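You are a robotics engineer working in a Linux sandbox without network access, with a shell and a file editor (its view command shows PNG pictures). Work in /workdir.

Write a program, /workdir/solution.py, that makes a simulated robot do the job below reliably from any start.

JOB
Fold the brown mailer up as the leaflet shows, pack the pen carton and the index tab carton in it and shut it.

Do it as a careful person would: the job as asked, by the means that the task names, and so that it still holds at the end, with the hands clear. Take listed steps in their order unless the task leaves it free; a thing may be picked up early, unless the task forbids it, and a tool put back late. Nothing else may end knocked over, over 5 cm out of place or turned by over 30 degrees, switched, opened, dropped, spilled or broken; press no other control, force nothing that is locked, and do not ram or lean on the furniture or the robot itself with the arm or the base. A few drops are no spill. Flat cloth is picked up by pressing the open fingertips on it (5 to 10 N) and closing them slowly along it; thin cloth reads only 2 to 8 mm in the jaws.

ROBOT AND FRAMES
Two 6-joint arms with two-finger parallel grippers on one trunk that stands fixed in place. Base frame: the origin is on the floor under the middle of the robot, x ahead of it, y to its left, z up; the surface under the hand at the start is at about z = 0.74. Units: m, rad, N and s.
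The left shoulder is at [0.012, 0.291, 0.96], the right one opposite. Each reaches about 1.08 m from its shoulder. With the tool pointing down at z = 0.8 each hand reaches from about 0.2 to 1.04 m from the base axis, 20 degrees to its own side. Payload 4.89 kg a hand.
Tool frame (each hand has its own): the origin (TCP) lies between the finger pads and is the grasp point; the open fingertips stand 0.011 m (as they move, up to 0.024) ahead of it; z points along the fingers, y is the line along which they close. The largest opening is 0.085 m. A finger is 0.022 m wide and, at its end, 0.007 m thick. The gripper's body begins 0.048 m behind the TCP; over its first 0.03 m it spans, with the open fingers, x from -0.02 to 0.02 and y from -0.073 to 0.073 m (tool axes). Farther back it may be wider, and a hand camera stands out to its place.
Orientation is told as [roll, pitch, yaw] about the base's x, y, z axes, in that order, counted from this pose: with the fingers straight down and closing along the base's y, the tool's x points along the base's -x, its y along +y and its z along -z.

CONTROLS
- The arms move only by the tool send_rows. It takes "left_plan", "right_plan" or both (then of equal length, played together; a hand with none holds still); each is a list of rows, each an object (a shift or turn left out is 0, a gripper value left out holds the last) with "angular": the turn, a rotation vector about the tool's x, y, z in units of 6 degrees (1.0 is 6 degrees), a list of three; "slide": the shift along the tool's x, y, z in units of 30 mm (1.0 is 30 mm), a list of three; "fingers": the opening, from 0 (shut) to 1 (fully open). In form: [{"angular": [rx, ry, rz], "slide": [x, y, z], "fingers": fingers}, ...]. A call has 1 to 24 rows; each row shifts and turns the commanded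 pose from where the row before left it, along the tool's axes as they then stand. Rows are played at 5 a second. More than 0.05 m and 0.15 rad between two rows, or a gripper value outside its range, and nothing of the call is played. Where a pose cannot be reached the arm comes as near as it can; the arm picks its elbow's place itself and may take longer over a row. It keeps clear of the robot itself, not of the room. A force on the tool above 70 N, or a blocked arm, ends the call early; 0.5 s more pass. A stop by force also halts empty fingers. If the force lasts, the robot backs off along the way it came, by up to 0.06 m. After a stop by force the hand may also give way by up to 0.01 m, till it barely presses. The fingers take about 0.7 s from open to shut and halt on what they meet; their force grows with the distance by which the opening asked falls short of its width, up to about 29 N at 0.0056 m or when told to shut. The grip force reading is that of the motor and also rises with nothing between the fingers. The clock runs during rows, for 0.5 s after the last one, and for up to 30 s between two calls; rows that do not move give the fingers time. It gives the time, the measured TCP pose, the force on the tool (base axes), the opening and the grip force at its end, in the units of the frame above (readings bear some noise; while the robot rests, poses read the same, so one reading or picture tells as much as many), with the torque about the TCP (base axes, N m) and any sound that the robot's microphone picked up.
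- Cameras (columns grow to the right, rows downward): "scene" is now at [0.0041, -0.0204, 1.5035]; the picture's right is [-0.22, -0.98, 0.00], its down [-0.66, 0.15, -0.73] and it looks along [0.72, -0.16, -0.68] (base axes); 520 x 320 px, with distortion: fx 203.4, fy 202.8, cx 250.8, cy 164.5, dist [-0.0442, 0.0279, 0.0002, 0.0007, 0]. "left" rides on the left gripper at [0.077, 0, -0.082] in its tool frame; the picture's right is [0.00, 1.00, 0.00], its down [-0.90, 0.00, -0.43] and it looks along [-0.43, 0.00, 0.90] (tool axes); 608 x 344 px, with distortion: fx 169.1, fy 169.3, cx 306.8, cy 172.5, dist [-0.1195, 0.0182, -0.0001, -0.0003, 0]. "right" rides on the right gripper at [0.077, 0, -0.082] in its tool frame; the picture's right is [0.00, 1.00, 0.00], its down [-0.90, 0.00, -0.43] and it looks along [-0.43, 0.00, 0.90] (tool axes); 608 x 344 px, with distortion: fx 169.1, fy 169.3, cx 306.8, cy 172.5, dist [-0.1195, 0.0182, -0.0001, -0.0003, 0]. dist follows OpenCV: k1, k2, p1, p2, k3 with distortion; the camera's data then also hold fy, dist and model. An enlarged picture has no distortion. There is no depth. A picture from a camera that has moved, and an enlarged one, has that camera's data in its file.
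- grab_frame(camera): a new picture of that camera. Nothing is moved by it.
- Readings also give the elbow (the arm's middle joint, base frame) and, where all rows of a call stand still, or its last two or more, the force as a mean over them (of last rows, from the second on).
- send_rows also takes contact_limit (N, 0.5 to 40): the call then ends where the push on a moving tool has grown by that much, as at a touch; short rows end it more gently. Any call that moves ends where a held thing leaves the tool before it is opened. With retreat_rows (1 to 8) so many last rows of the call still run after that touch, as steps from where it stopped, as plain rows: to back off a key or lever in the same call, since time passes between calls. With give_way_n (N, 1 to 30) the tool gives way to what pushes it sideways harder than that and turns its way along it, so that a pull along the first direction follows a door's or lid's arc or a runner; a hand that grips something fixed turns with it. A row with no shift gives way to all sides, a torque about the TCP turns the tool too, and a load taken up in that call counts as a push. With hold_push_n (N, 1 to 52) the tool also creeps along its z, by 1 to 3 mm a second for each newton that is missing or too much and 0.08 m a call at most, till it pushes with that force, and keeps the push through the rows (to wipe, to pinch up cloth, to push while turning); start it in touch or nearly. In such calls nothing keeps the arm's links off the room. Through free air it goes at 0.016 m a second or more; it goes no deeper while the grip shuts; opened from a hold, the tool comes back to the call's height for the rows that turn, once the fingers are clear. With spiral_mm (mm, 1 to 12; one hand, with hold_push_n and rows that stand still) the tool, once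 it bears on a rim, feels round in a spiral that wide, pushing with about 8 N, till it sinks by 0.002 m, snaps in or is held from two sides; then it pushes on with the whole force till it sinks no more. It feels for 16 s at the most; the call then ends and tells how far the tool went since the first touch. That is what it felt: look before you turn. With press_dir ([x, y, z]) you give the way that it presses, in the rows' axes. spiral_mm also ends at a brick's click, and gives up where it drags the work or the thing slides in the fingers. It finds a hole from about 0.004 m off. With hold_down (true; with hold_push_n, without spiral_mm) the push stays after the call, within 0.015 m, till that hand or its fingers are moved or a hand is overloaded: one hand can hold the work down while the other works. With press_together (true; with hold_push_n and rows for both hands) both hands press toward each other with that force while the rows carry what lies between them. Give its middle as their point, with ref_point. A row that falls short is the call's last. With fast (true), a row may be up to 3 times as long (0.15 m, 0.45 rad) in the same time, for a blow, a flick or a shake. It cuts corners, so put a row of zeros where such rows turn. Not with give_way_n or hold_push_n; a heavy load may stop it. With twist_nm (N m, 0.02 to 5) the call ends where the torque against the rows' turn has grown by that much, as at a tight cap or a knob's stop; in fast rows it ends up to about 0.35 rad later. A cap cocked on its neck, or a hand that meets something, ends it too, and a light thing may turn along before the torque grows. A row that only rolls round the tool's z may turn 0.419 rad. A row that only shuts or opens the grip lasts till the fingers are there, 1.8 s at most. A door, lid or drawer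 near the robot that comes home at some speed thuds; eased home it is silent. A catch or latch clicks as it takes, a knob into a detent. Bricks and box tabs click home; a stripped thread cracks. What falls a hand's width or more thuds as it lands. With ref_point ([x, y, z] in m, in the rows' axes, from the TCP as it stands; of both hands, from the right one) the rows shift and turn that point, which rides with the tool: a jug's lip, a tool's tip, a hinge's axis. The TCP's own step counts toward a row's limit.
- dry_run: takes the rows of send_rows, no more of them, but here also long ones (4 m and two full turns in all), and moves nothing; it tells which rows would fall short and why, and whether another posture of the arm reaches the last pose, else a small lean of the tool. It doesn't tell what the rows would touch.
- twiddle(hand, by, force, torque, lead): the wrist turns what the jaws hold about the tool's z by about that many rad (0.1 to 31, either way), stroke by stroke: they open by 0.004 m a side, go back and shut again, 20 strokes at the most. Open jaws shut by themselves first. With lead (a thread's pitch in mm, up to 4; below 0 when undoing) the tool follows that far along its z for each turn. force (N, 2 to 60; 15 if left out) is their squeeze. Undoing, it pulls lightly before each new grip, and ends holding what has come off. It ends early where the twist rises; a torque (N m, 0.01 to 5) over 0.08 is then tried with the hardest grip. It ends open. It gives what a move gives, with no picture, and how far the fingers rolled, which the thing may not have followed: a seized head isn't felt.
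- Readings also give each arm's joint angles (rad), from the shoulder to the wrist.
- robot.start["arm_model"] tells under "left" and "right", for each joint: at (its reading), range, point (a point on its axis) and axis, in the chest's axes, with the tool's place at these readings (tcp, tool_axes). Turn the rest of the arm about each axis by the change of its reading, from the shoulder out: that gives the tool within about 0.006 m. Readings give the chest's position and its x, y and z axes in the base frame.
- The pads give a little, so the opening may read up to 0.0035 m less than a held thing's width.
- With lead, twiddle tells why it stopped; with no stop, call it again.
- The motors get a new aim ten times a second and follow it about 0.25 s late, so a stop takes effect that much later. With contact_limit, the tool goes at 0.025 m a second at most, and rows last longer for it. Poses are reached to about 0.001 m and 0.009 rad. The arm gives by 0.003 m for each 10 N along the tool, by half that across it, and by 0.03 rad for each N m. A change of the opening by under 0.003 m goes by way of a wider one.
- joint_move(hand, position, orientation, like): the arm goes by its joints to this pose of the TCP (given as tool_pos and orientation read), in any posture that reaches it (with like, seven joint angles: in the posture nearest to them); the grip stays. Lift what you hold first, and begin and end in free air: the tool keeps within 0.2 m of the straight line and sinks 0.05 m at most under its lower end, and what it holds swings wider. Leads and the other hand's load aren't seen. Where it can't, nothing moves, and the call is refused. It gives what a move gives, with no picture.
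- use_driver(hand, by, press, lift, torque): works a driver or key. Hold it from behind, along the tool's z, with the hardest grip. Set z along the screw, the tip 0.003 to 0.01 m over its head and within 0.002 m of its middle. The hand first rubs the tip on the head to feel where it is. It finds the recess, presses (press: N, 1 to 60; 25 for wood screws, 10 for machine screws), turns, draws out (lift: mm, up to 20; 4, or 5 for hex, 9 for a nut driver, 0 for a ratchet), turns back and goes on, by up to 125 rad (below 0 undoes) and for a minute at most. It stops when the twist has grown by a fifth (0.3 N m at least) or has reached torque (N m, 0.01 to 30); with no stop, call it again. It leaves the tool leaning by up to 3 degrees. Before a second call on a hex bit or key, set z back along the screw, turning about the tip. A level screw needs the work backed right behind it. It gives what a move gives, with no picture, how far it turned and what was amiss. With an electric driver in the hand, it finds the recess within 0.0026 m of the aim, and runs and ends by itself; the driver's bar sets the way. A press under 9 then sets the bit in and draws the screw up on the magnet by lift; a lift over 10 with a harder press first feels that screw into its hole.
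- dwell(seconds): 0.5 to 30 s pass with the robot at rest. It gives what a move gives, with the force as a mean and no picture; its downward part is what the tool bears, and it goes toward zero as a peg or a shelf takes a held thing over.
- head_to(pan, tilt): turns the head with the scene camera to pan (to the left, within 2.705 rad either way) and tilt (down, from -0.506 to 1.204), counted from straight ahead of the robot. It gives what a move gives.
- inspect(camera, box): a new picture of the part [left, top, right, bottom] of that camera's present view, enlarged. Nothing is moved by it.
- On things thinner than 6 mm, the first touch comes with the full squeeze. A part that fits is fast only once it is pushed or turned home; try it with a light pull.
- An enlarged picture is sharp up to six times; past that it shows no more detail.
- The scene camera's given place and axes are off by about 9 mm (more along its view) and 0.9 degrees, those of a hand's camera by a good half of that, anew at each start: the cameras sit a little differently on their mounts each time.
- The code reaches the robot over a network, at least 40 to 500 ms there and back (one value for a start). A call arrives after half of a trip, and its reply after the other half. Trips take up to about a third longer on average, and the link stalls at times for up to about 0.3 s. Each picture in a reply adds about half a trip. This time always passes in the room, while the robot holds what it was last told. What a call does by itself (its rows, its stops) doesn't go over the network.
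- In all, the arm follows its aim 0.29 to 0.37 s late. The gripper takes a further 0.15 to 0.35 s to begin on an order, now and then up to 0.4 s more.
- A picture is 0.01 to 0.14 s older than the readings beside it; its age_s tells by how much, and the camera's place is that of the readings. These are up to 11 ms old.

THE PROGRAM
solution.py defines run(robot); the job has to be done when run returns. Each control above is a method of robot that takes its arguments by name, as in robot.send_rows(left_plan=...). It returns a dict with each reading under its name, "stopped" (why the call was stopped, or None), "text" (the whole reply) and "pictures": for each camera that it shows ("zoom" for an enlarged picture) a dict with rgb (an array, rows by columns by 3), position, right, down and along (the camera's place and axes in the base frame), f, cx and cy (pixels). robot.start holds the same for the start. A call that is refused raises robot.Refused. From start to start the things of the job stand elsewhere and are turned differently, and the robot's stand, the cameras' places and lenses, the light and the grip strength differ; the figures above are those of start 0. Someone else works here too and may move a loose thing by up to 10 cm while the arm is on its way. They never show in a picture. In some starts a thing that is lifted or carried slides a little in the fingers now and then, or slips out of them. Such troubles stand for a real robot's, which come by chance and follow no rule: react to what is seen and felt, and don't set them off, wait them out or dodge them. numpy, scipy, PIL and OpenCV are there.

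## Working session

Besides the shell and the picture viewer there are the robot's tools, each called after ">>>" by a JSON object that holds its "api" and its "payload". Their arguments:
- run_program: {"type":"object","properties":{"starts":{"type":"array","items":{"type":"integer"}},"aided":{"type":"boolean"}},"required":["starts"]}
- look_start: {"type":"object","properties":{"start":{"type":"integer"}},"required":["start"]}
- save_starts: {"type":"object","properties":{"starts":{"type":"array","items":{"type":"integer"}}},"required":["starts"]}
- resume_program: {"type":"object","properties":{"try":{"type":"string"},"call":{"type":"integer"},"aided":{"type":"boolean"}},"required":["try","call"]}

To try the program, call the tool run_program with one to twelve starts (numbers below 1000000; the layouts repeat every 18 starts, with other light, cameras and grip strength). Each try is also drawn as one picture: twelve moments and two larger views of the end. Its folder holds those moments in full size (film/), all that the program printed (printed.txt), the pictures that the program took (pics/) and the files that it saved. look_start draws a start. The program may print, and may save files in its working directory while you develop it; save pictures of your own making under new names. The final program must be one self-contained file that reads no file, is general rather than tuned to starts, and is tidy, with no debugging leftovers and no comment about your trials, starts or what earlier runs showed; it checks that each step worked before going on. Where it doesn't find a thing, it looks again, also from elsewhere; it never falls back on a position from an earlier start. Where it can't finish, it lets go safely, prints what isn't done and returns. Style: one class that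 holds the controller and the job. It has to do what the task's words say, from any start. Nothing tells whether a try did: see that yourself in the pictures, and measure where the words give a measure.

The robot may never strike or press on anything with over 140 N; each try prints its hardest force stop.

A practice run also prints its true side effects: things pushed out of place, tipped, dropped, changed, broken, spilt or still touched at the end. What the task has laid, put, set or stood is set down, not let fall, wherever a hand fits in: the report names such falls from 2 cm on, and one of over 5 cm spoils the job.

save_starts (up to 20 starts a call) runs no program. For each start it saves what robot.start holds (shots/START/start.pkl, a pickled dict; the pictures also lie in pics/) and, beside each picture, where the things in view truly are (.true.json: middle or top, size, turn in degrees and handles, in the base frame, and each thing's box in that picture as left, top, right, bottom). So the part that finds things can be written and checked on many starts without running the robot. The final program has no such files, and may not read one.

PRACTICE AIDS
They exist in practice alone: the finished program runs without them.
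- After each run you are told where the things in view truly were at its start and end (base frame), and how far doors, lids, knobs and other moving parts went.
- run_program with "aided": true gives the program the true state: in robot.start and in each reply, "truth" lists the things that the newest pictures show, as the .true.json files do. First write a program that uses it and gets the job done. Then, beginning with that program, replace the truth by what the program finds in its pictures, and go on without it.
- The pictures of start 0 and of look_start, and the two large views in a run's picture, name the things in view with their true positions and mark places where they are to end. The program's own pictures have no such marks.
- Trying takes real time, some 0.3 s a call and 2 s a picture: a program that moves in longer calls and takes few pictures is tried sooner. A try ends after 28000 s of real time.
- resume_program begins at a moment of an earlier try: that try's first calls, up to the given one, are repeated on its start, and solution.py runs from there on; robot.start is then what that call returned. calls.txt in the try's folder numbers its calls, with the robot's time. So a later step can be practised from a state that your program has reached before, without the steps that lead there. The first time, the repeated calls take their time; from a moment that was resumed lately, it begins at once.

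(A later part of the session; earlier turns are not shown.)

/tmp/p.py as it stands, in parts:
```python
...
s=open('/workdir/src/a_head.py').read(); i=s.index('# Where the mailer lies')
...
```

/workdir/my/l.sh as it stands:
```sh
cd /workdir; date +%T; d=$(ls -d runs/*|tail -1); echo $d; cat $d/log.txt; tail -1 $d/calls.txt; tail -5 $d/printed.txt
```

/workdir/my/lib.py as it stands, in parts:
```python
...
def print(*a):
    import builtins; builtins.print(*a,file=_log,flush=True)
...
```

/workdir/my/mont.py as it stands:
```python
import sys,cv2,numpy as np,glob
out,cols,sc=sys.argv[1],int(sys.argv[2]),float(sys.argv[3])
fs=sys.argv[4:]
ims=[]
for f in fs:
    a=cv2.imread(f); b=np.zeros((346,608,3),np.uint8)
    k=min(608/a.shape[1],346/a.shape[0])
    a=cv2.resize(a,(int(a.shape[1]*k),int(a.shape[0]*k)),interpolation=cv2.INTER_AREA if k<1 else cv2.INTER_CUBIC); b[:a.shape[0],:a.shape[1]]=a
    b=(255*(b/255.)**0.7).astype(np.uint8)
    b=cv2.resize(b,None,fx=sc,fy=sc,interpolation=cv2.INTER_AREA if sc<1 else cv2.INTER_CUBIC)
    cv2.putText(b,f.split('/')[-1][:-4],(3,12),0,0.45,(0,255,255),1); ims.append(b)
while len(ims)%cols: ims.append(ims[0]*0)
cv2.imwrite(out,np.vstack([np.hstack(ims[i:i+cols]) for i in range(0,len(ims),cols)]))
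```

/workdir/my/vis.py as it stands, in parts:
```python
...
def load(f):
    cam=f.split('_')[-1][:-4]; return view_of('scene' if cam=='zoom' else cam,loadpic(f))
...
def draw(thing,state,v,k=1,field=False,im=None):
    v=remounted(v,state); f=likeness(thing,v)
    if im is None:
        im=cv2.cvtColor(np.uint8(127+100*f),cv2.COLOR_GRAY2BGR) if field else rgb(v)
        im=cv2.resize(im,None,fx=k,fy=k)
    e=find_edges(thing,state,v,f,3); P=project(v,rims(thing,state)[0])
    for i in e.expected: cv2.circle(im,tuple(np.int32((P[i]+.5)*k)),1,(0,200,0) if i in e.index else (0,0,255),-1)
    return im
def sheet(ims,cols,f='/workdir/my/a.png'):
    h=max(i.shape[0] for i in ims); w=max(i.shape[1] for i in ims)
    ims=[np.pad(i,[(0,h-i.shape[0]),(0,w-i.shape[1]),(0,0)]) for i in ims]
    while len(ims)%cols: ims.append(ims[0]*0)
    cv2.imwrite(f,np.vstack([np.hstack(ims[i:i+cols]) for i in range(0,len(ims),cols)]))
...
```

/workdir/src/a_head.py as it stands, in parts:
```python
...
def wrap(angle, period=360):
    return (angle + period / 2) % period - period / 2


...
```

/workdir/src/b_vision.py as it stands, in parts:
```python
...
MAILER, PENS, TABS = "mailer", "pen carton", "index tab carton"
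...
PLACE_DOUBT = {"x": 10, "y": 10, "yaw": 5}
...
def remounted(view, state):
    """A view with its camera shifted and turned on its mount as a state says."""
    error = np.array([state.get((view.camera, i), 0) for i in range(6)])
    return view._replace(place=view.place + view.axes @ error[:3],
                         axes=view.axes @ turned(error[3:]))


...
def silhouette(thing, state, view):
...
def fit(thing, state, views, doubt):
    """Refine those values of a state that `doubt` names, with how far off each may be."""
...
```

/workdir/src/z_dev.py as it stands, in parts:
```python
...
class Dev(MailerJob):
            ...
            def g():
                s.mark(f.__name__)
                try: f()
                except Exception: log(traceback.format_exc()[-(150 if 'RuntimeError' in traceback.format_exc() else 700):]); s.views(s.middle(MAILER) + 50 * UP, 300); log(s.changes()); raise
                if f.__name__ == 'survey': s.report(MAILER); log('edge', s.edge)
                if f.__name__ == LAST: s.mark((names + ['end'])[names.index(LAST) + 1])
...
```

```bash
cd /workdir && for s in 4 8 11 15; do echo == $s; grep -A0 -E "SEE.*fold_side:|click" runs/041_start$s/log.txt | sed 's/[0-9]*\/[0-9]* //g; s/ \+/ /g' | cut -c1-150; done; my/L 041_start15 "MARK pack" | head -42 | sed 's/\( [0-9]*\/[0-9]*\)\( [0-9]*\/[0-9]*\)*/\1/'; my/L 041_start8 "lower.*ind" | sed 's/\( [0-9]*\/[0-9]*\)\( [0-9]*\/[0-9]*\)*/\1/' | head -9
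```

```text
== 4
 SEE[116] fold_side:1183 mai ok (718,-281,-106) err 2.1 -0.4 -0.1 back=84(84) lid=9(9) back ear=94(93) front ear=88(86) | 
--
[122 222s] press_side_wall_home:1167 R F6 w23 rwt=83 riw=96 heard: click, click 
--
 SEE[141] fold_side:1183 mai ok (722,-283,-71) err 1.9 -0.8 0.5 back=83(84) lid=11(9) back ear=87(97) front ear=88(86) | 
--
[151 284s] press_side_wall_home:1171 L e1,1,18 F31 w10 R F5 w10 lwt=80 liw=100 heard: click, click 
== 8
 SEE[133] fold_side:1183 mai ok (627,-353,-105) err 0.5 -0.6 0.1 tilt1 back=87(88) lid=14(14) back ear=92(91) front ear=88(86) | 
--
[140 263s] press_side_wall_home:1167 L F2 w2 R e-1,-0,3 F7 w10 riw=99 rwt=81 heard: click, click 
--
 SEE[159] fold_side:1183 mai ok (619,-361,-72) err 0.2 -1.2 0.4 back=83(84) lid=14(14) back ear=87(96) front ear=88(90) | 
--
[165 318s] press_side_wall_home:1167 L e2,1,4 F11 w10 liw=100 lwt=80 heard: click, click 
== 11
 SEE[100] fold_side:1183 mai ok (618,-363,-105) err -0.2 1.9 0.2 back=85(85) lid=1(0) back ear=91(92) front ear=88(87) | 
--
[110 192s] press_side_wall_home:1171 R e-0,-1,14 F33 w10 rwt=80 riw=100 heard: click, click 
--
 SEE[128] fold_side:1183 mai ok (618,-367,-72) err -0.5 0.8 0.3 back=84(85) lid=1(0) back ear=86(92) front ear=88(87) | 
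--
[134 242s] press_side_wall_home:1167 L e2,1,2 F1 w10 lwt=81 heard: click, click stopped in row 4 (left hand): the held thing left the tool; the comman
== 15
 SEE[94] fold_side:1183 mai ok (670,-312,-106) err 0.9 0.2 0.2 back=83(84) lid=2(0) back ear=93(92) front ear=88(85) | 
--
[103 180s] press_side_wall_home:1171 R e1,-0,15 F31 w10 riw=100 rwt=80 heard: click, click 
--
 SEE[121] fold_side:1183 mai ok (669,-314,-72) err 1.5 0.5 0.4 tilt1 back=83(84) lid=-0(0) back ear=89(95) front ear=88(87) | 
--
[132 237s] press_side_wall_home:1171 L e0,-0,14 F25 w10 heard: click, click 
MARK pack_cartons call 142 real 431
[143 252s] pack_cartons:1206 L e0,0,-2 F1 w85 R e2,1,1 F1 w85 
[144 255s] pack:950 R e3,-1,2 F0 w85 
 SEE[148] pack:951 pen ok 127/138 (764,42,-60) err 1.0 0.4 0.1 | 
[149 259s] pick:881 R e-1,3,-0 F1 w63 
 SEE[153] pick:882 pen ok 122/138 (764,41,-60) err 0.7 -0.5 0.0 | 
[154 261s] pick:885 R F1 w63 
[155 263s] pick:886 R F1 w63 
[156 265s] pick:887 R F1 w45 
[157 270s] pack:954 R F1 w45 
[158 273s] pack:954 R F1 w45 
 SEE[162] lower:935 mai ok 326/511 (698,-340,-90) err 0.2 0.6 0.4 back=83(84) lid=1(0) | 
 SEE[162] lower:938 pen ok 108/138 (695,-340,90) err -0.2 1.1 -0.3 tilt14 z=94(93) roll=-14 pitch=0 | 
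[163 280s] lower:941 R F1 w45 
[164 282s] pack:957 R F1 w50 fw=86 l=-1 
[165 284s] pack:958 R F1 w50 
 SEE[169] pack:959 mai ok 381/521 (697,-340,-90) err -0.0 0.3 0.1 back=81(83) lid=0(-1) | 
 SEE[173] pack:960 pen ok 99/138 (718,-340,91) err 1.6 -0.1 -0.3 | 
[174 293s] push_pens_back:968 R F0 w0 
[175 294s] push_pens_back:968 R F1 w0 
 SEE[179] push_pens_back:972 mai ok 446/574 (697,-340,-90) err 0.4 0.3 0.1 back=81(83) lid=1(-1) | 
 SEE[179] push_pens_back:973 pen ok 114/138 (727,-340,90) err 1.7 -0.4 -0.3 | 
[180 299s] pack:950 R F1 w85 
 SEE[184] pack:951 ind ok 51/90 (953,-77,-43) err -0.3 -1.0 -0.2 | 
 SEE[188] pick:876 ind ok 53/90 (953,-77,-43) err -0.4 -0.8 -0.3 | 
[189 308s] drag:851 R e-0,-3,-2 F1 w0 the right forearm leant on something, up to 37 N heard: thud, thud, thud, thud hardest press of base, trunk or a
[190 310s] drag:851 R F0 w0 hardest press of base, trunk or arm so far: 36 N 
 SEE[194] pick:879 ind ok 75/90 (834,-107,-43) err -0.0 0.4 -0.1 | 
[195 316s] pick:881 R F1 w85 hardest press of base, trunk or arm so far: 36 N 
 SEE[199] pick:882 ind ok 73/90 (833,-107,-43) err -0.6 -0.1 0.3 | 
[200 318s] pick:885 R F0 w85 hardest press of base, trunk or arm so far: 36 N 
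[201 320s] pick:886 R F1 w85 hardest press of base, trunk or arm so far: 36 N 
[202 322s] pick:887 R F1 w80 hardest press of base, trunk or arm so far: 36 N 
[203 327s] pack:954 R F1 w80 hardest press of base, trunk or arm so far: 36 N 
[204 328s] pack:954 R F1 w80 hardest press of base, trunk or arm so far: 36 N 
 SEE[208] lower:935 mai NO 61/521 (697,-340,-90) err 130.4 -11.9 156.1 tilt85 back=81(83) lid=1(-1) | 
 SEE[208] lower:938 ind ok 66/90 (675,-339,90) err 1.8 -0.1 0.2 z=84(84) roll=4 pitch=-1 | 
[209 335s] lower:941 R e-0,-1,-3 F1 w80 hardest press of base, trunk or arm so far: 36 N 
[210 336s] pack:957 R e-0,-1,-3 F1 w85 hardest press of base, trunk or arm so far: 36 N 
[211 339s] pack:958 R F0 w85 hardest press of base, trunk or arm so far: 36 N 
 SEE[215] pack:959 mai NO 70/577 (697,-340,-90) err 130.4 -11.9 156.1 tilt85 back=81(83) lid=1(-1) | 
[216 344s] look_round:663 R F1 w85 hardest press of base, trunk or arm so far: 36 N 
 SEE[231] lower:938 ind ok 33/90 (609,-382,89) err -17.3 1.4 -0.6 z=93(83) roll=-7 pitch=-3 | 
[232 413s] lower:941 R e-0,-2,18 F1 w80 stopped in row 11 (right hand): the force on the tool changed by as much as was asked; the commanded pose now 
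[233 414s] lower:943 R F0 w80 
 SEE[237] lower:935 mai ok 404/550 (648,-385,-90) err 0.3 -1.3 0.4 tilt1 back=82(84) lid=13(11) | 
 SEE[237] lower:938 ind ok 33/90 (623,-383,76) err -18.8 0.3 -12.8 z=90(83) roll=-2 pitch=-11 | 
[238 421s] lower:941 R e0,-1,18 F1 w80 stopped in row 11 (right hand): the force on the tool changed by as much as was asked; the commanded pose now l
[239 422s] lower:943 R F1 w80 
 SEE[243] lower:935 mai ok 409/550 (648,-385,-90) err -0.2 -1.1 0.3 back=83(84) lid=12(11) | 
 SEE[243] lower:938 ind ok 38/90 (631,-390,75) err -12.0 -4.3 -15.2 z=85(82) roll=-5 pitch=-3 | 
```

```bash
cd /workdir && sed -i "s#s/ \\\\+/ /g'#s/ \\\\+/ /g; s/\\\\( [0-9]*\\\\/[0-9]*\\\\)\\\\( [0-9]*\\\\/[0-9]*\\\\)*/\\\\1/'#" my/L; my/L 041_start11 "MARK fold_lid"; my/L 041_start4 "lower.*ind"
```

```text
MARK fold_lid call 227 real 563
[228 352s] fold_lid:1292 R F1 w0 
[229 354s] take_side_wall:1269 L F1 w0 
 SEE[233] take_side_wall:1270 mai ok 535/619 (647,-435,-90) err -0.6 0.8 0.2 back=85(85) lid=0(-0) | 
[234 359s] take_side_wall:1271 L F1 w34 
[235 362s] take_side_wall:1272 L F1 w34 
[236 364s] take_side_wall:1273 L F1 w10 
[237 366s] carry:1011 L F1 w10 
[238 368s] let_go:1190 L F1 w34 
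[239 370s] let_go:1191 L F1 w0 
[240 372s] fold_lid:1296 R F0 w0 
 SEE[244] take_lid:1280 mai ok 550/613 (637,-250,-90) err -1.7 0.7 0.3 back=84(85) lid=1(-0) | 
[245 379s] take_lid:1281 L F1 w34 
[246 380s] take_lid:1282 L F1 w3 
[247 385s] crease_wing:1220 R F3 w0 l=-1 llw=3 rlw=106 
[248 387s] crease_wing:1222 R F0 w43 llw=0 rlw=52 
[249 389s] crease_wing:1223 R F2 w44 rlw=129 
[250 390s] crease_wing:1225 R F1 w30 rlw=144 
[251 392s] crease_wing:1225 R F2 w14 rlw=161 
[252 393s] crease_wing:1225 R F5 w8 rlw=172 
[253 394s] release_lid:1288 L F1 w34 
[254 396s] release_lid:1289 L F1 w34 
 SEE[258] fold_lid:1300 mai ok 361/445 (639,-249,-90) err -1.3 0.4 0.4 back=84(85) lid=1(-0) | 
[259 401s] crease_wing:1220 L F2 w0 llw=102 
[260 402s] crease_wing:1222 L F0 w44 llw=50 
[261 404s] crease_wing:1223 L F2 w45 llw=122 
[262 406s] crease_wing:1225 L F2 w31 llw=138 
[263 407s] crease_wing:1225 L F3 w14 llw=161 
[264 409s] crease_wing:1225 L F4 w8 R F4 w8 llw=172 
[265 410s] release_wing:1230 L F0 w56 llw=128 
[266 412s] release_wing:1231 L F1 w57 llw=91 
[267 417s] crease_tuck:1252 L e-1,1,4 F5 w0 l=2 tf=132 
[269 421s] crease_tuck:1255 L F1 w0 fw=87 l=-1 tf=74 
[270 427s] square_wing:1240 L F1 w43 
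[271 428s] square_wing:1242 L F1 w6 
[272 430s] square_wing:1243 L F1 w44 
[273 431s] square_wing:1244 L F1 w44 
 SEE[277] fold_lid:1305 mai ok 341/485 (639,-247,-91) err -1.2 -0.0 0.2 back=83(85) lid=2(-1) tuck=73(74) wing=91(90) | 
[278 438s] hold_down:1264 L e0,-1,6 F13 w51 
[279 440s] release_wing:1230 L e0,-1,6 F13 w51 R F1 w56 rlw=132 
[280 441s] release_wing:1231 L e0,-1,6 F13 w51 R F1 w56 rlw=104 
 SEE[284] fold_lid:1308 mai ok 358/479 (639,-247,-91) err -1.4 -0.1 0.4 back=84(85) lid=2(-0) tuck=74(74) wing=105(104) | 
[285 449s] square_wing:1240 L e1,-1,6 F13 w51 R F0 w44 
[286 450s] square_wing:1242 L e1,-1,6 F13 w51 R F1 w6 rlw=91 
[287 452s] square_wing:1243 L e1,-1,6 F13 w51 R F1 w44 
[288 453s] square_wing:1244 L e1,-1,6 F12 w51 R F0 w44 
 SEE[292] fold_lid:1310 mai ok 373/494 (639,-247,-91) err -0.8 0.7 0.2 back=87(86) lid=-2(-1) tuck=75(74) wing=93(91) wing=92(90) | 
MARK shut_lid call 292 real 722
[293 460s] shut_lid:1332 L e1,-1,6 F14 w51 R F2 w38 tf=104 
[294 461s] shut_lid:1332 L e1,-1,6 F14 w50 R F4 w38 tf=120 
[295 466s] shut_lid:1334 L e1,-1,6 F12 w50 R F7 w39 l=66 tf=105 
[296 469s] shut_lid:1335 L e1,-1,6 F12 w51 R e1,-2,2 F7 w38 l=91 tf=88 
[297 472s] shut_lid:1336 L e1,-1,6 F13 w51 R F1 w0 bw=91 l=81 tf=96 
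[298 475s] shut_lid:1337 L F1 w0 
 SEE[303] shut_lid:1340 mai ok 513/559 (638,-247,-92) err -1.3 0.9 0.3 lid=81(81) tuck=93(96) | 
^^^^^^^^^^^^^^^^^^^^^^^^^^^^^^^^^^
 File "solution.py", line 621, in check
 raise RuntimeError(otherwise)
RuntimeError: the lid doesn't stay down


[308 485s] give_up:638 L F1 w0 
[309 488s] give_up:638 R F2 w0 
END real 764
 SEE[226] lower:938 ind ok 45/90 (714,-361,88) err -15.5 9.7 -1.8 z=95(81) roll=-2 pitch=1 | 
[227 384s] lower:941 R e1,0,19 F1 w80 stopped in row 11 (right hand): the force on the tool changed by as much as was asked; the commanded pose now li
[228 386s] lower:943 R F1 w80 
 SEE[232] lower:935 mai ok 428/560 (753,-370,-91) err 1.4 -0.4 -0.1 back=83(84) lid=9(7) | 
 SEE[232] lower:938 ind ok 58/90 (748,-369,92) err 0.7 1.4 1.9 z=83(81) roll=-0 pitch=-2 | 
[233 394s] lower:941 R F1 w80 stopped in row 12 (right hand): the force on the tool changed by as much as was asked; the commanded pose now lies on th
[234 395s] pack:957 R F0 w85 
[235 397s] pack:958 R F1 w85 
 SEE[239] pack:959 mai ok 438/573 (753,-370,-91) err 1.5 -0.5 -0.0 back=83(84) lid=8(7) | 
 SEE[243] pack:960 ind ok 44/90 (732,-371,90) err 3.0 -1.7 0.1 | 
MARK fold_lid call 243 real 613
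[244 405s] fold_lid:1292 R e-1,-2,1 F1 w0 
[245 408s] take_side_wall:1269 L F1 w0 
 SEE[249] take_side_wall:1270 mai ok 580/631 (753,-370,-91) err 1.4 -0.6 0.2 back=83(84) lid=8(7) | 
[250 414s] take_side_wall:1271 L F1 w34 
[251 418s] take_side_wall:1272 L F1 w34 
[252 419s] take_side_wall:1273 L F1 w10 
[253 422s] carry:1011 L F3 w10 
[254 424s] let_go:1190 L F1 w34 
[255 427s] let_go:1191 L F1 w0 
[256 429s] fold_lid:1296 R F0 w0 
 SEE[260] take_lid:1280 mai ok 534/625 (739,-149,-90) err 0.8 -0.3 0.1 back=82(84) lid=9(7) | 
[261 436s] take_lid:1281 L F1 w34 
[262 438s] take_lid:1282 L F1 w3 
[263 443s] crease_wing:1220 L e0,2,-0 F6 w7 R F6 w0 llw=14 rlw=18 
[264 444s] crease_wing:1222 R F2 w44 llw=8 
[265 447s] crease_wing:1223 R F4 w44 llw=15 rlw=22 
[266 448s] crease_wing:1225 L F6 w7 R F5 w30 rlw=24 
[267 450s] crease_wing:1225 R F4 w14 llw=14 
[268 452s] crease_wing:1225 R F3 w0 rlw=18 
^^^^^^^^^^^^^^^^^^^^^^^^^^^^^^^^
 File "solution.py", line 621, in check
 raise RuntimeError(otherwise)
RuntimeError: the right wing isn't folded


[273 457s] give_up:638 R F0 w0 llw=2 rlw=11 
[274 458s] give_up:637 L F1 w23 
[275 461s] give_up:638 L F1 w23 
END real 684
```

```bash
cd /workdir && cat my/vis.py | head -50; ls runs/041_start8/pics | grep -E "^2[23].*png" | tr '\n' ' '; python my/mont.py /tmp/m.png 2 1 runs/041_start8/pics/22[345]_*.png runs/041_start4/pics/225_right.png
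```

```text
import sys,json,glob,time,cv2,numpy as np
np.set_printoptions(precision=2,suppress=True,linewidth=200)
exec(open('/workdir/src/a_head.py').read()+open('/workdir/src/b_vision.py').read())
def loadpic(f):
    c=json.load(open(f[:-4]+'.json')); c['rgb']=cv2.imread(f)[:,:,::-1].copy(); return c
def load(f):
    cam=f.split('_')[-1][:-4]; return view_of('scene' if cam=='zoom' else cam,loadpic(f))
def truth(s):
    T={}
    for f in glob.glob(f'/workdir/shots/{s}/pics/*.true.json'):
        for t in json.load(open(f))['things']: T[t['name']]=t
    return T
def rgb(v):
    r,y,l=cv2.split(v.tint); im=np.exp(np.dstack([l-y,l,l+r])); return np.uint8(np.clip(255*(im/np.percentile(im,97))**.8,0,255))
def draw(thing,state,v,k=1,field=False,im=None):
    v=remounted(v,state); f=likeness(thing,v)
    if im is None:
        im=cv2.cvtColor(np.uint8(127+100*f),cv2.COLOR_GRAY2BGR) if field else rgb(v)
        im=cv2.resize(im,None,fx=k,fy=k)
    e=find_edges(thing,state,v,f,3); P=project(v,rims(thing,state)[0])
    for i in e.expected: cv2.circle(im,tuple(np.int32((P[i]+.5)*k)),1,(0,200,0) if i in e.index else (0,0,255),-1)
    return im
def sheet(ims,cols,f='/workdir/my/a.png'):
    h=max(i.shape[0] for i in ims); w=max(i.shape[1] for i in ims)
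    ims=[np.pad(i,[(0,h-i.shape[0]),(0,w-i.shape[1]),(0,0)]) for i in ims]
    while len(ims)%cols: ims.append(ims[0]*0)
    cv2.imwrite(f,np.vstack([np.hstack(ims[i:i+cols]) for i in range(0,len(ims),cols)]))
def survey(s,use=range(9)):
    fs=sorted(glob.glob(f'/workdir/runs/035_start{s}/pics/*.png'))[3:]; V=[load(f) for f in fs]
    top=V[1]; t=tint_at(top,table_grid(np.arange(700,1050,10),np.arange(-550,100,10)))
    t0=np.median(t[t[:,0]<np.median(t[:,0])],0)+[CARD_OVER_TABLE,CARD_OVER_TABLE,-.2]
    top=top._replace(tint=top.tint-np.float32(t0))
    st=scan(MAILER,dict(x=820,y=-340,yaw=0),[top],240,np.arange(-180,180,8))
    st=fit(MAILER,st,[top],dict(x=20,y=20,yaw=8)).state
    o,a=frames(MAILER,st)['base']; G=o+(table_grid(np.arange(-60,61,10),np.arange(-80,240,10))-[0,0,TABLE])@a.T
    tone={c:np.median(np.vstack([tint_at(v,G) for v in V if v.camera==c]),0) for c in MOUNT_DOUBT}
    V=[v._replace(tint=v.tint-tone[v.camera]) for v in V]
    F=fit(MAILER,st,[V[i] for i in use],dict(x=20,y=20,yaw=8)|{(c,i):d for c in MOUNT_DOUBT for i,d in enumerate(MOUNT_DOUBT[c])})
    return V,F
if __name__=='__main__':
  for s in (0,1,2,4,7,8,13,14):
    t=time.time(); V,F=survey(s); T=truth(s); st=F.state; fr=frames(MAILER,st)
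    E=[fr['base'][0][:2]-1e3*np.array(T['brown mailer']['centre'][:2])]
    for k,n in (('back','back wall'),('front','front wall'),('lid','lid'),('tuck','tuck flap'),((1,'outer'),'right outer wall'),((-1,'outer'),'left outer wall'),((1,'inner'),'right inner wall'),((-1,'inner'),'left inner wall')):
        if 'brown mailer '+n in T: E.append(fr[k][0][:2]-1e3*np.array(T['brown mailer '+n]['pivot'][:2]))
    print(s,'t%.1f'%(time.time()-t),np.mean(E,0),'yaw %.1f %d'%(st['yaw'],T['brown mailer']['yaw']),len(F.matched),len(F.expected),np.array([F.doubt[k] for k in('x','y','yaw')]),*[np.array([st[c,i] for i in range(6)]).round(1) for c in MOUNT_DOUBT])
    if s==4: sheet([draw(MAILER,st,v,field=True) for v in V],3)
  print(*[np.array([F.doubt[c,i] for i in range(6)]) for c in MOUNT_DOUBT])
def err(s,st):
    T=truth(s); fr=frames(MAILER,st)
220_right.png 221_zoom.png 229_left.png 230_right.png 231_zoom.png 236_left.png 237_right.png 238_zoom.png [ WARN:0@0.012] global loadsave.cpp:275 findDecoder imread_('runs/041_start8/pics/22[345]_*.png'): can't open/read file: check file path/integrity
Traceback (most recent call last):
  File "/workdir/my/mont.py", line 7, in <module>
    k=min(608/a.shape[1],346/a.shape[0])
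              ^^^^^^^
AttributeError: 'NoneType' object has no attribute 'shape'
```

View /tmp/m.png

```text
The path /tmp/m.png does not exist. Please provide a valid path.
```

```bash
cd /workdir && cat > my/relook.py <<'EOF'
from vis import *
import pickle,os,re
def looks(run):
    """all (look dict, views) of a run"""
    d=f'/workdir/runs/{run}'; Z=sorted(glob.glob(d+'/pics/*_zoom.png'))
    calls=[int(re.match(r'\D*(\d+)',l).group(1)) for l in open(d+'/calls.txt') if 'inspect' in l]
    for f in sorted(glob.glob(d+'/look*.pkl')):
        L=pickle.load(open(f,'rb'))
        if L['n'] not in calls: continue
        z=Z[calls.index(L['n'])-(len(calls)-len(Z))]; k=int(os.path.basename(z)[:3])
        L['files']=[f'{d}/pics/{k-2:03d}_left.png',f'{d}/pics/{k-1:03d}_right.png',z]; L['run']=run
        yield L
def views(L):
    V=[load(f) for f in L['files']]
    return [remounted(v,L['mounts'])._replace(tint=v.tint-np.float32(L['tint'][v.camera])) for v in V]
def get(run,n): return next(L for L in looks(run) if L['n']==n)
if __name__=='__main__':
    ims=[]
    for a in sys.argv[1:]:
        run,n=a.split(':'); L=get(run,int(n)); V=views(L); st=L['state'][L['thing']]
        ims+=[draw(L['thing'],st,v) for v in V]+([draw(L['thing'],st,v,field=True) for v in V] if os.environ.get('F') else [])
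    sheet(ims,3)
EOF
head -3 runs/041_start8/calls.txt; cd my && F=1 python relook.py 041_start8:231 041_start4:226
```

```text
1 2.9 s send_rows
2 4.3 s dwell
3 4.5 s grab_frame
```

View /workdir/my/a.png

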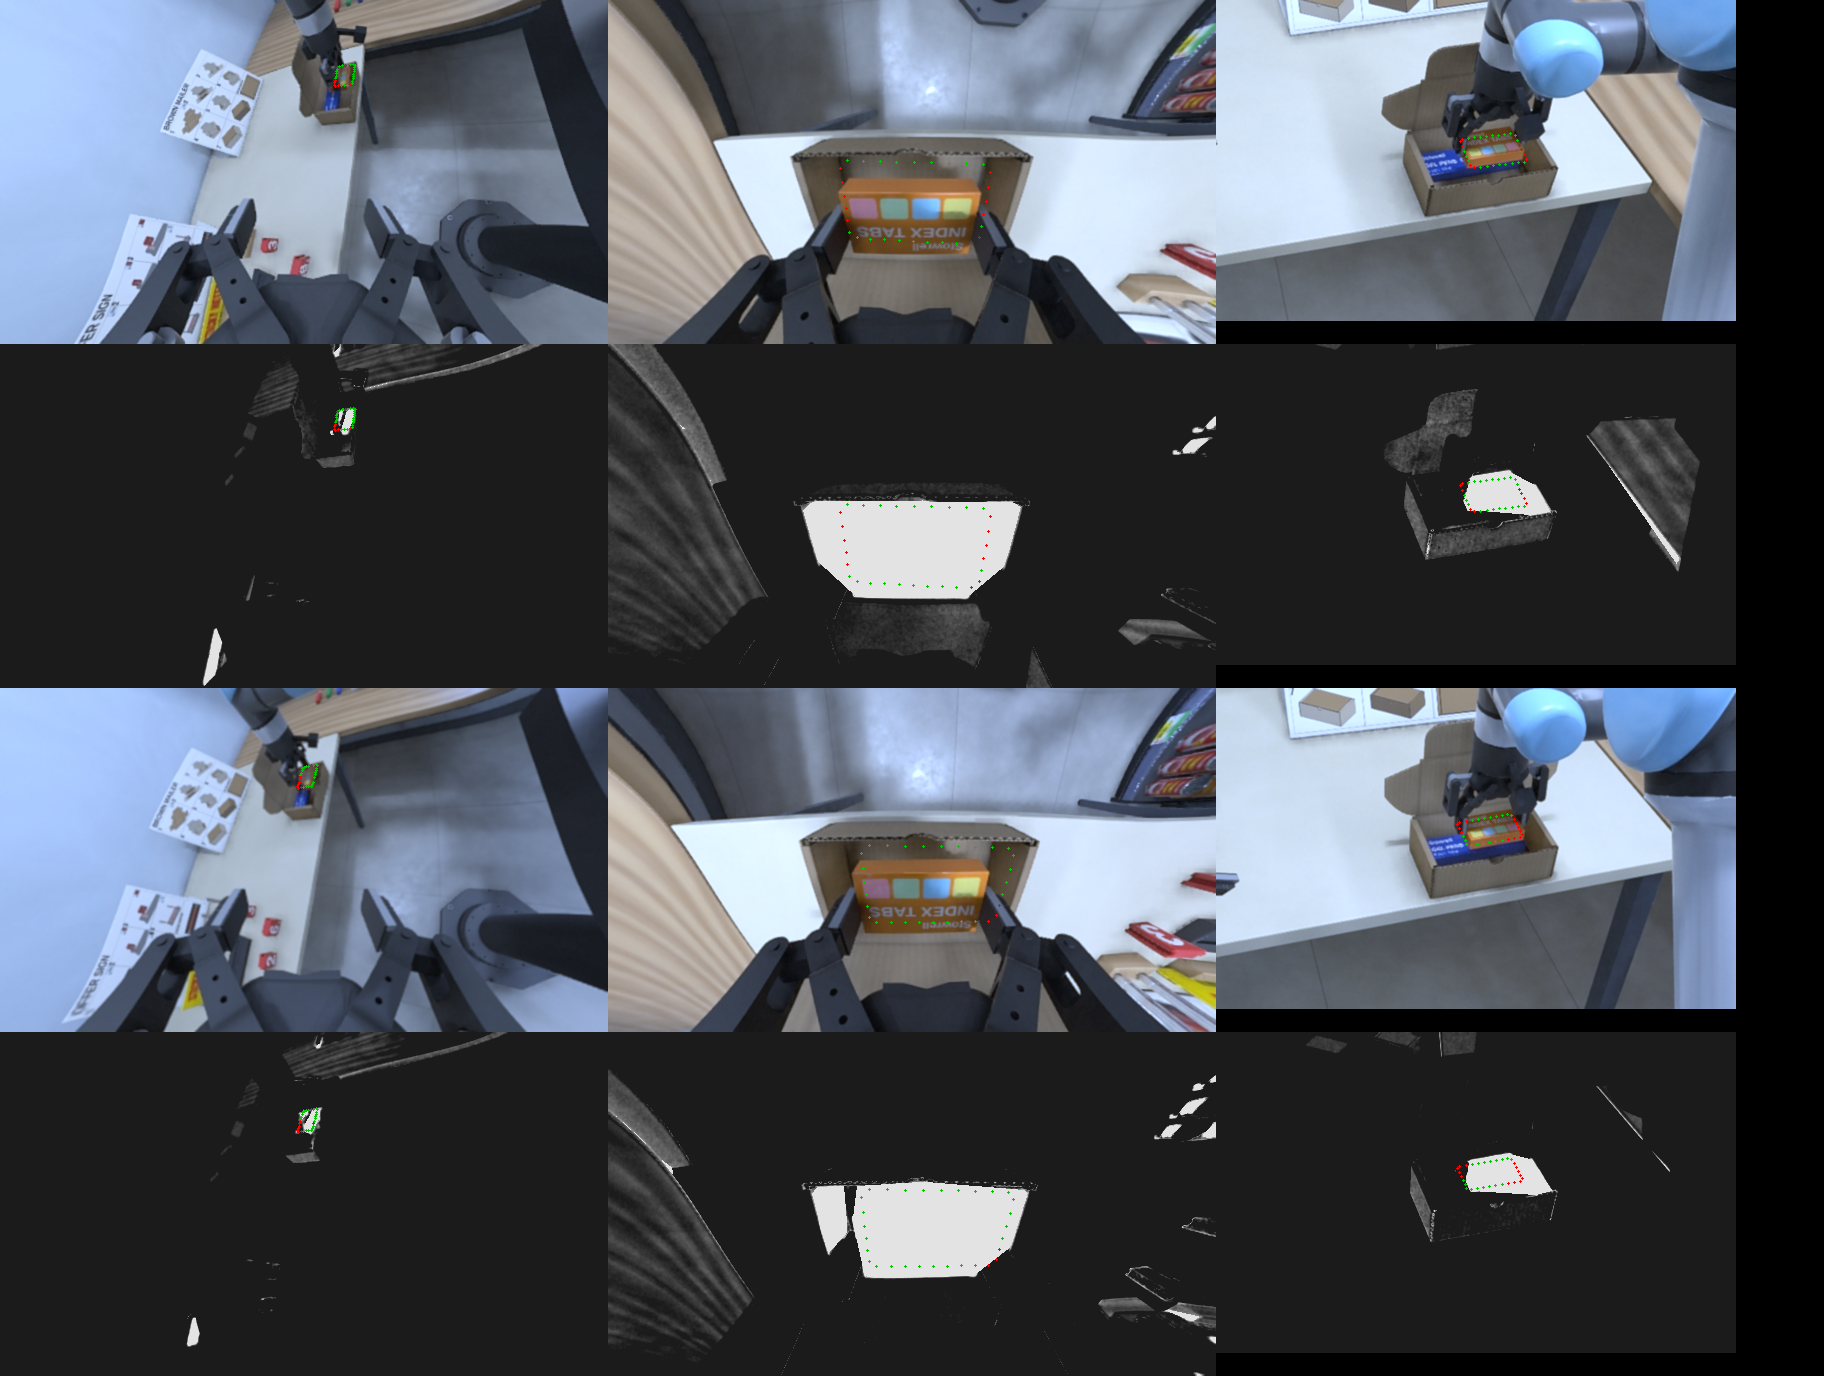

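```bash
cd /workdir/my && cat > t1.py <<'EOF'
from relook import *
for run in ['041_start8','041_start4','041_start11','041_start15']:
  k=0
  for L in looks(run):
    if L['thing']!=TABS or not L['truth'] or L['where'][:4] not in 'lower pick': continue
    if L['where'][:4]==k: continue
    k=L['where'][:4]
    V=views(L); o=[]
    for v in V:
        m=silhouette(TABS,L['truth'],v); t=v.tint[cv2.erode(m,None)>0]
        c=v.tint[(cv2.erode(silhouette(MAILER,L['state'][MAILER],v),None)>0)&(cv2.dilate(m,None,iterations=4)==0)]; c=c[c[:,2]>-1.5]
        o.append('%s red%s yel%s | card red%s'%(v.camera[0],np.percentile(t[:,0],[40,70,90]) if len(t) else '',np.percentile(t[:,1],[70]) if len(t) else '',np.percentile(c[:,0],[90,98]) if len(c) else ''))
    print(run[4:],k,*o)
EOF
python t1.py | sed 's/ \+/ /g; s/0\././g'
```

```text
start8 pick l red[.2 .3 .38] yel[.25] | card red[.08 .09] r red[.3 .44 .48] yel[.58] | card red s red[.14 .42 .52] yel[.39] | card red[-.39 -.31]
start8 lowe l red[-. .27 .39] yel[.25] | card red[.07 .08] r red[.36 .48 .51] yel[.75] | card red[.15 .19] s red[.3 .48 .53] yel[.65] | card red[.09 .16]
start4 pick l red[.18 .27 .38] yel[.22] | card red[.08 .1 ] r red[.26 .43 .5 ] yel[.48] | card red[.11 .13] s red[.27 .41 .49] yel[.52] | card red
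start4 lowe l red[.14 .27 .4 ] yel[.24] | card red[.06 .09] r red[.36 .47 .51] yel[.8] | card red[.18 .23] s red[.32 .45 .49] yel[.63] | card red[.05 .19]
start11 pick l red[.23 .33 .4 ] yel[.31] | card red[.06 .11] r red[-.17 -.11 .37] yel[-.22] | card red[.09 .11] s red[.32 .44 .5 ] yel[.51] | card red
start11 lowe l red[.05 .24 .37] yel[.18] | card red[.06 .07] r red[.33 .46 .49] yel[.59] | card red[.11 .16] s red[.3 .45 .48] yel[.58] | card red[.05 .12]
start15 pick l red[.22 .34 .41] yel[.29] | card red[.06 .12] r red[.27 .45 .49] yel[.52] | card red[.1 .13] s red[-.08 .39 .48] yel[.42] | card red[.01 .04]
start15 lowe l red[.09 .23 .32] yel[.15] | card red[.04 .08] r red[.25 .39 .48] yel[.5] | card red[-.1 -.04] s red[.2 .35 .46] yel[.37] | card red[-.09 -.09]
```

```bash
cd /workdir/my && cat > t2.py <<'EOF'
import relook,vis
from relook import *
from multiprocessing import Pool
def mk(th,cl):
  def likeness(thing, view):
    red, yellow, light = cv2.split(view.tint)
    tests = (red + yellow - 0.3) / 0.2, (red - th) / 0.06, yellow / 0.1, (light + 1.5) / 0.2
    value = np.clip(np.min(tests, axis=0), -1, 1)
    printed = np.zeros(value.shape, np.uint8); m=np.uint8(value > 0)
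    if cl: m=cv2.morphologyEx(m,cv2.MORPH_CLOSE,np.ones((cl,cl)))
    for blob in cv2.findContours(m, cv2.RETR_EXTERNAL, cv2.CHAIN_APPROX_NONE)[0]:
        cv2.fillPoly(printed, [cv2.convexHull(blob)], 1)
    value[cv2.erode(printed, None) > 0] = 1
    return value
  return likeness
P=[(.08,0),(.22,0),(.22,5),(.26,5),(.29,5)]
def one(L):
    V=views(L); o=[]; t=L['truth']; g=dict(t); g['x']+=4; g['y']-=3; g['yaw']+=3
    for p in P:
        vis.likeness=mk(*p); F=vis.fit(TABS,g,V,PLACE_DOUBT|(L['folds'] or {})); s=F.state
        o.append('%2d %4.1f %4.1f|'%(len(F.matched),np.hypot(s['x']-t['x'],s['y']-t['y']),wrap(s['yaw']-t['yaw'],180)))
    return L['run'],L['where'][:5],*o
Ls=[L for r in sorted(os.listdir('../runs')) if r[:3]>='039' for L in looks(r) if L['thing']==TABS and L['truth'] and L['where'][:4] in 'lower pick pack park']
for r in Pool(4).map(one,Ls): print(*r)
EOF
python t2.py; cd ..; my/L 041_start11 "pack:951 ind" "lower.*ind"
```

```text
039_start11 pack: 59  1.4  0.1| 58  1.0  0.2| 58  1.0  0.2| 45  0.5  0.0| 38  0.3  0.1|
039_start11 pick: 59  1.4  0.2| 58  0.9  0.3| 58  0.9  0.3| 46  0.5  0.1| 38  0.3  0.0|
039_start11 pick: 78  1.9 -0.1| 77  1.7 -0.2| 77  1.7 -0.2| 63  1.1 -0.9| 49  1.1 -0.7|
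039_start11 pick: 73  1.4 -0.0| 72  1.2 -0.1| 72  1.2 -0.1| 62  0.9 -0.3| 56  0.4 -0.3|
039_start11 pack: 36  1.3 -0.9| 42  0.8 -0.6| 41  0.8 -0.6| 43  1.2 -0.8| 39  1.3 -0.8|
039_start12 pack: 61  1.7  0.8| 55  2.3  1.1| 57  2.3  1.2| 43  0.6  1.7| 33  3.7  0.9|
039_start12 pick: 65  1.3  0.6| 62  1.2  0.3| 62  1.2  0.3| 52  1.1  0.6| 44  0.8  0.2|
039_start12 pack: 40  0.9  0.5| 38  0.4  0.4| 38  0.4  0.4| 38  0.6  0.4| 36  0.8  0.5|
040_start8 pack: 72  1.5  0.1| 69  1.8  0.5| 69  1.8  0.5| 58  2.3  0.8| 47  2.5  0.7|
040_start8 pick: 66  1.3  0.2| 64  1.5  0.2| 64  1.5  0.2| 58  1.9  0.1| 53  2.2  0.2|
040_start8 pack: 46  2.2  0.6| 50  1.8  0.5| 50  1.8  0.5| 49  1.6  0.4| 47  1.3  0.3|
041_start11 pack: 59  1.4  0.2| 58  0.9  0.2| 58  0.9  0.2| 47  0.5  0.1| 39  0.4  0.1|
041_start11 pick: 59  1.3  0.2| 58  0.9  0.1| 58  0.9  0.1| 47  0.5  0.1| 39  0.4  0.0|
041_start11 pick: 79  1.6  0.1| 78  1.4 -0.1| 79  1.4 -0.1| 63  0.7 -0.8| 49  0.6 -0.7|
041_start11 pick: 75  1.3  0.1| 73  1.1  0.1| 73  1.1  0.1| 63  0.8 -0.0| 49  0.4 -0.1|
041_start11 lower 29 15.5  0.3| 64  2.1  0.5| 65  2.0  0.5| 66  1.8  0.5| 66  1.6  0.8|
041_start11 lower 52  2.0 -0.8| 69  1.4 -0.1| 69  1.4 -0.1| 70  1.3 -0.2| 70  1.5 -0.4|
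041_start11 pack: 38  1.1 -0.1| 46  0.2 -0.4| 46  0.2 -0.4| 45  0.5 -0.4| 42  0.7 -0.5|
041_start15 pack: 51  1.1  0.0| 38  1.6  0.0| 39  1.5 -0.0| 40  3.9  4.2| 38  4.5  4.5|
041_start15 pick: 53  0.9 -0.1| 39  1.5 -0.1| 41  1.5 -0.1| 38  3.9  4.4| 35  4.5  4.6|
041_start15 pick: 75  0.3  0.1| 68  0.7  0.6| 68  0.7  0.6| 50  1.4  0.2| 46  1.7  0.2|
041_start15 pick: 73  0.6  0.4| 66  0.5  0.7| 66  0.5  0.7| 58  0.1  1.3| 54  0.3  1.8|
041_start15 lower 66  1.8  0.3| 65  2.1  0.3| 67  2.1  0.4| 65  2.4  0.6| 61  2.7  0.4|
041_start4 pack: 72  1.0 -0.3| 60  1.5 -0.3| 64  1.5 -0.3| 46  2.0 -0.2| 38  2.4  0.1|
041_start4 pick: 72  1.0 -0.2| 60  1.6 -0.3| 64  1.6 -0.2| 46  2.0 -0.2| 39  2.4 -0.0|
041_start4 pick: 73  1.4 -0.4| 68  1.7 -0.3| 68  1.7 -0.3| 61  2.2 -0.3| 45  2.6 -0.1|
041_start4 pick: 66  0.9 -1.1| 64  1.4 -1.5| 64  1.4 -1.5| 52  1.9 -1.4| 44  2.4 -0.7|
041_start4 lower 42 12.9  2.0| 56  0.8  3.8| 54  4.0  4.4| 64  2.0  0.5| 66  2.3  0.2|
041_start4 lower 57  1.8  2.2| 71  2.4  1.6| 71  2.0  2.4| 73  2.7  1.4| 73  2.9  1.4|
041_start4 pack: 43  1.9 -0.0| 45  2.0 -0.0| 45  2.0 -0.0| 46  1.9 -0.1| 40  1.9 -0.2|
041_start8 pack: 71  1.4  0.1| 66  1.7  0.3| 66  1.7  0.3| 58  2.1  0.7| 44  2.5  0.8|
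041_start8 pick: 75  1.4  0.2| 72  1.5  0.3| 74  1.5  0.3| 71  1.7  0.7| 60  2.1  0.7|
041_start8 lower 32 17.6 -0.1| 69  1.4  0.2| 67  1.4  0.6| 70  1.2  0.7| 70  1.1  0.6|
041_start8 lower 33  2.3  1.9| 67  0.3  1.3| 64  0.3  1.1| 69  0.6  1.6| 69  0.9  1.8|
041_start8 lower 41  2.5  1.5| 68  1.6  1.2| 69  1.7  1.3| 71  1.5  1.5| 70  1.5  1.7|
041_start8 lower 33 11.2 -12.9| 69  1.3  1.5| 70  1.3  1.5| 70  1.2  1.3| 70  1.2  1.5|
 SEE[187] pack:951 ind ok 59/90 (932,-110,23) err -1.1 0.7 0.1 | 
 SEE[191] pick:876 ind ok 59/90 (932,-110,23) err -1.1 0.7 0.0 | 
[192 311s] drag:851 R F1 w0 
 SEE[196] pick:879 ind ok 79/90 (848,-133,23) err -1.3 0.9 -0.0 | 
[197 316s] pick:881 R F0 w85 
 SEE[201] pick:882 ind ok 75/90 (848,-134,23) err -1.2 0.4 0.0 | 
[202 319s] pick:885 R F0 w85 
[203 320s] pick:886 R F1 w85 
[204 322s] pick:887 R F1 w80 
[205 327s] pack:954 R F1 w80 
[206 328s] pack:954 R e2,-3,-0 F1 w80 
 SEE[210] lower:935 mai ok 409/557 (648,-434,-90) err -0.4 1.0 0.3 back=83(85) lid=2(-0) | 
 SEE[210] lower:938 ind ok 32/90 (610,-435,90) err -15.4 1.5 0.3 z=93(83) roll=-5 pitch=-3 | 
```

```bash
cd /workdir/my && sed -i 's/(red - th) \/ 0.06/(red - np.clip(th[0]-th[1]*light,0.12,0.27)) \/ 0.06/; s/^P=.*/P=[((.12,.3),0),((.17,.3),0),((.2,.3),0),((.17,.15),0)]/' t2.py && python t2.py | grep -E "lower|start15|start12"
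cd /workdir; sed -n 1,45p my/fake.py
```

```text
039_start12 pack: 60  1.8  1.0| 57  1.9  1.1| 57  1.9  1.1| 59  1.8  1.0|
039_start12 pick: 46  1.0  0.5| 46  1.0  0.5| 46  1.0  0.5| 48  1.1  0.6|
039_start12 pack: 37  0.8  0.2| 37  0.7  0.4| 37  0.6  0.4| 37  0.8  0.2|
041_start11 lower 67  1.7  0.6| 66  1.7  0.6| 66  1.7  0.6| 67  1.8  0.5|
041_start11 lower 70  1.4 -0.2| 70  1.3 -0.2| 70  1.3 -0.2| 70  1.3 -0.2|
041_start15 pack: 43  1.4  0.1| 43  1.4  0.2| 42  1.5  0.1| 43  1.4  0.1|
041_start15 pick: 44  1.3 -0.0| 44  1.4  0.0| 44  1.4 -0.0| 44  1.3 -0.1|
041_start15 pick: 66  1.2  0.3| 52  1.4  0.3| 48  1.5  0.2| 66  1.1  0.4|
041_start15 pick: 58  0.3  1.1| 57  0.2  1.1| 57  0.2  1.1| 59  0.3  1.1|
041_start15 lower 57  2.3  0.6| 54  2.4  0.4| 54  2.4  0.5| 57  2.2  0.5|
041_start4 lower 65  2.1  0.2| 65  2.1  0.2| 65  2.1  0.2| 65  2.1  0.2|
041_start4 lower 72  2.7  1.3| 72  2.7  1.3| 72  2.7  1.3| 72  2.7  1.3|
041_start8 lower 69  1.1  0.7| 69  1.1  0.7| 69  1.1  0.7| 70  1.2  0.7|
041_start8 lower 68  0.8  1.7| 68  0.8  1.7| 68  0.8  1.7| 68  0.8  1.7|
041_start8 lower 70  1.5  1.5| 70  1.5  1.5| 70  1.5  1.5| 70  1.5  1.5|
041_start8 lower 69  1.1  1.6| 69  1.1  1.6| 69  1.1  1.6| 69  1.1  1.6|
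import sys,os,pickle,numpy as np,builtins
from scipy.spatial.transform import Rotation as Rot
R0=np.diag([-1.,1.,-1.])
def chain(h,p,R):
    p=np.array(p,float)-[0,0,0.96]; Mm=np.diag([1.,-1 if h=='left' else 1,1]); p=Mm@p; R=Mm@R@Mm
    z=R[:,2]; B=np.array([0.06,-0.42,0]); W=p-0.242*z-B
    r=np.hypot(W[0],W[1]); q1=np.arctan2(W[1],W[0])-np.arcsin(min(1,0.134/r))
    er=np.array([np.cos(q1),np.sin(q1),0]); et=np.array([-er[1],er[0],0])
    d5=np.cross(z,et); d5/=np.linalg.norm(d5); q5=np.arccos(z@et)
    A=W-0.1*d5; a,c=A@er,A[2]; L=np.hypot(a,c)
    q3=np.arccos(np.clip((L*L-0.425**2-0.392**2)/(2*.425*.392),-1,1))
    q2=np.arctan2(a,c)-np.arctan2(.392*np.sin(q3),.425+.392*np.cos(q3))
    q4=q2+q3-np.arctan2(-d5[2],d5@er); q6=np.arctan2(R[:,1]@d5,-R[:,0]@d5)
    E=.425*(er*np.sin(q2)+[0,0,np.cos(q2)])
    pts=[E,A-.134*et,A,W,W+0.15*z]
    return np.array([q1,q2,q3,q4,q5,q6,0.817-L]),np.array([Mm@(B+x)+[0,0,.96] for x in pts])
def dense(P): return np.vstack([np.linspace(a,b,8) for a,b in zip(P[:-1],P[1:])])
def gpts(g):
    g*=1e3; t=23.8-57.2+np.sqrt(57.5**2-(g/2-5.7)**2); P=[]
    for x,y,z in ((11,g/2+6.5,0),(7,g/2+12.5,6.5),(13.5,g/2+32,49),(18,62+g*.13,90)): P+=[(a*x,c*y,t-z) for a in(1,-1) for c in(1,-1)]
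    P+=[(95,c*25,t-103) for c in(1,-1)]+[(-55,c*20,t-112) for c in (1,-1)]
    return np.array(P)/1e3
EDGE=float(os.environ.get('EDGE',.68))
class Fake:
    class Refused(Exception): pass
    def __init__(s,st,pose):
        s.S={h:[np.array(st[h+'_tool_pos']),Rot.from_euler('xyz',st[h+'_orientation']).as_matrix()@R0,st[h+'_gripper_width']] for h in('left','right')}
        s.pose=pose; s.t=0; s.n=0; s.start=s.rep()
    def rep(s):
        r={'stopped':None,'text':'time','fake':s.pose,'pictures':dict(left=0,right=0,scene=0,zoom=0),'time_s':s.t}
        for h,(p,R,g) in s.S.items():
            r.update({h+'_tool_pos':p.copy(),h+'_orientation':Rot.from_matrix(R@R0.T).as_euler('xyz'),h+'_force':[0,0,0],h+'_wrist_torque':[0,0,0],h+'_gripper_width':g,h+'_grasp_force':0,h+'_joint angles':[0]*7})
        return r
    def send_rows(s,left_plan=None,right_plan=None,**kw):
        s.n+=1; P={h:v for h,v in(('left',left_plan),('right',right_plan)) if v}; Q={h:[chain(h,*s.S[h][:2])[0]] for h in P}; dm=9; low={h:9 for h in P}
        for i in range(len(list(P.values())[0])):
            for h in P:
                r=P[h][i]; p,R,g=s.S[h]; sl=np.array(r.get('slide',[0,0,0]))*.03; an=np.radians(6)*np.array(r.get('angular',[0,0,0]))
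                if np.linalg.norm(sl)>.05 or np.linalg.norm(an)>.15: builtins.print('ROW TOO LONG',s.n)
                s.S[h]=[p+R@sl,R@Rot.from_rotvec(an).as_matrix(),r['fingers']*.085 if 'fingers' in r else g]; Q[h].append(chain(h,*s.S[h][:2])[0])
                G=s.S[h][0]+gpts(s.S[h][2])@s.S[h][1].T; low[h]=min(low[h],np.maximum(G[:,2]-.74,EDGE-G[:,0]).min())
            A,B=[dense(chain(h,*s.S[h][:2])[1]) for h in('left','right')]; dm=min(dm,np.linalg.norm(A[:,None]-B,axis=2).min()); s.t+=.2
        s.t+=.7
        for h in P:
            q=np.array(Q[h]); w=[]
```

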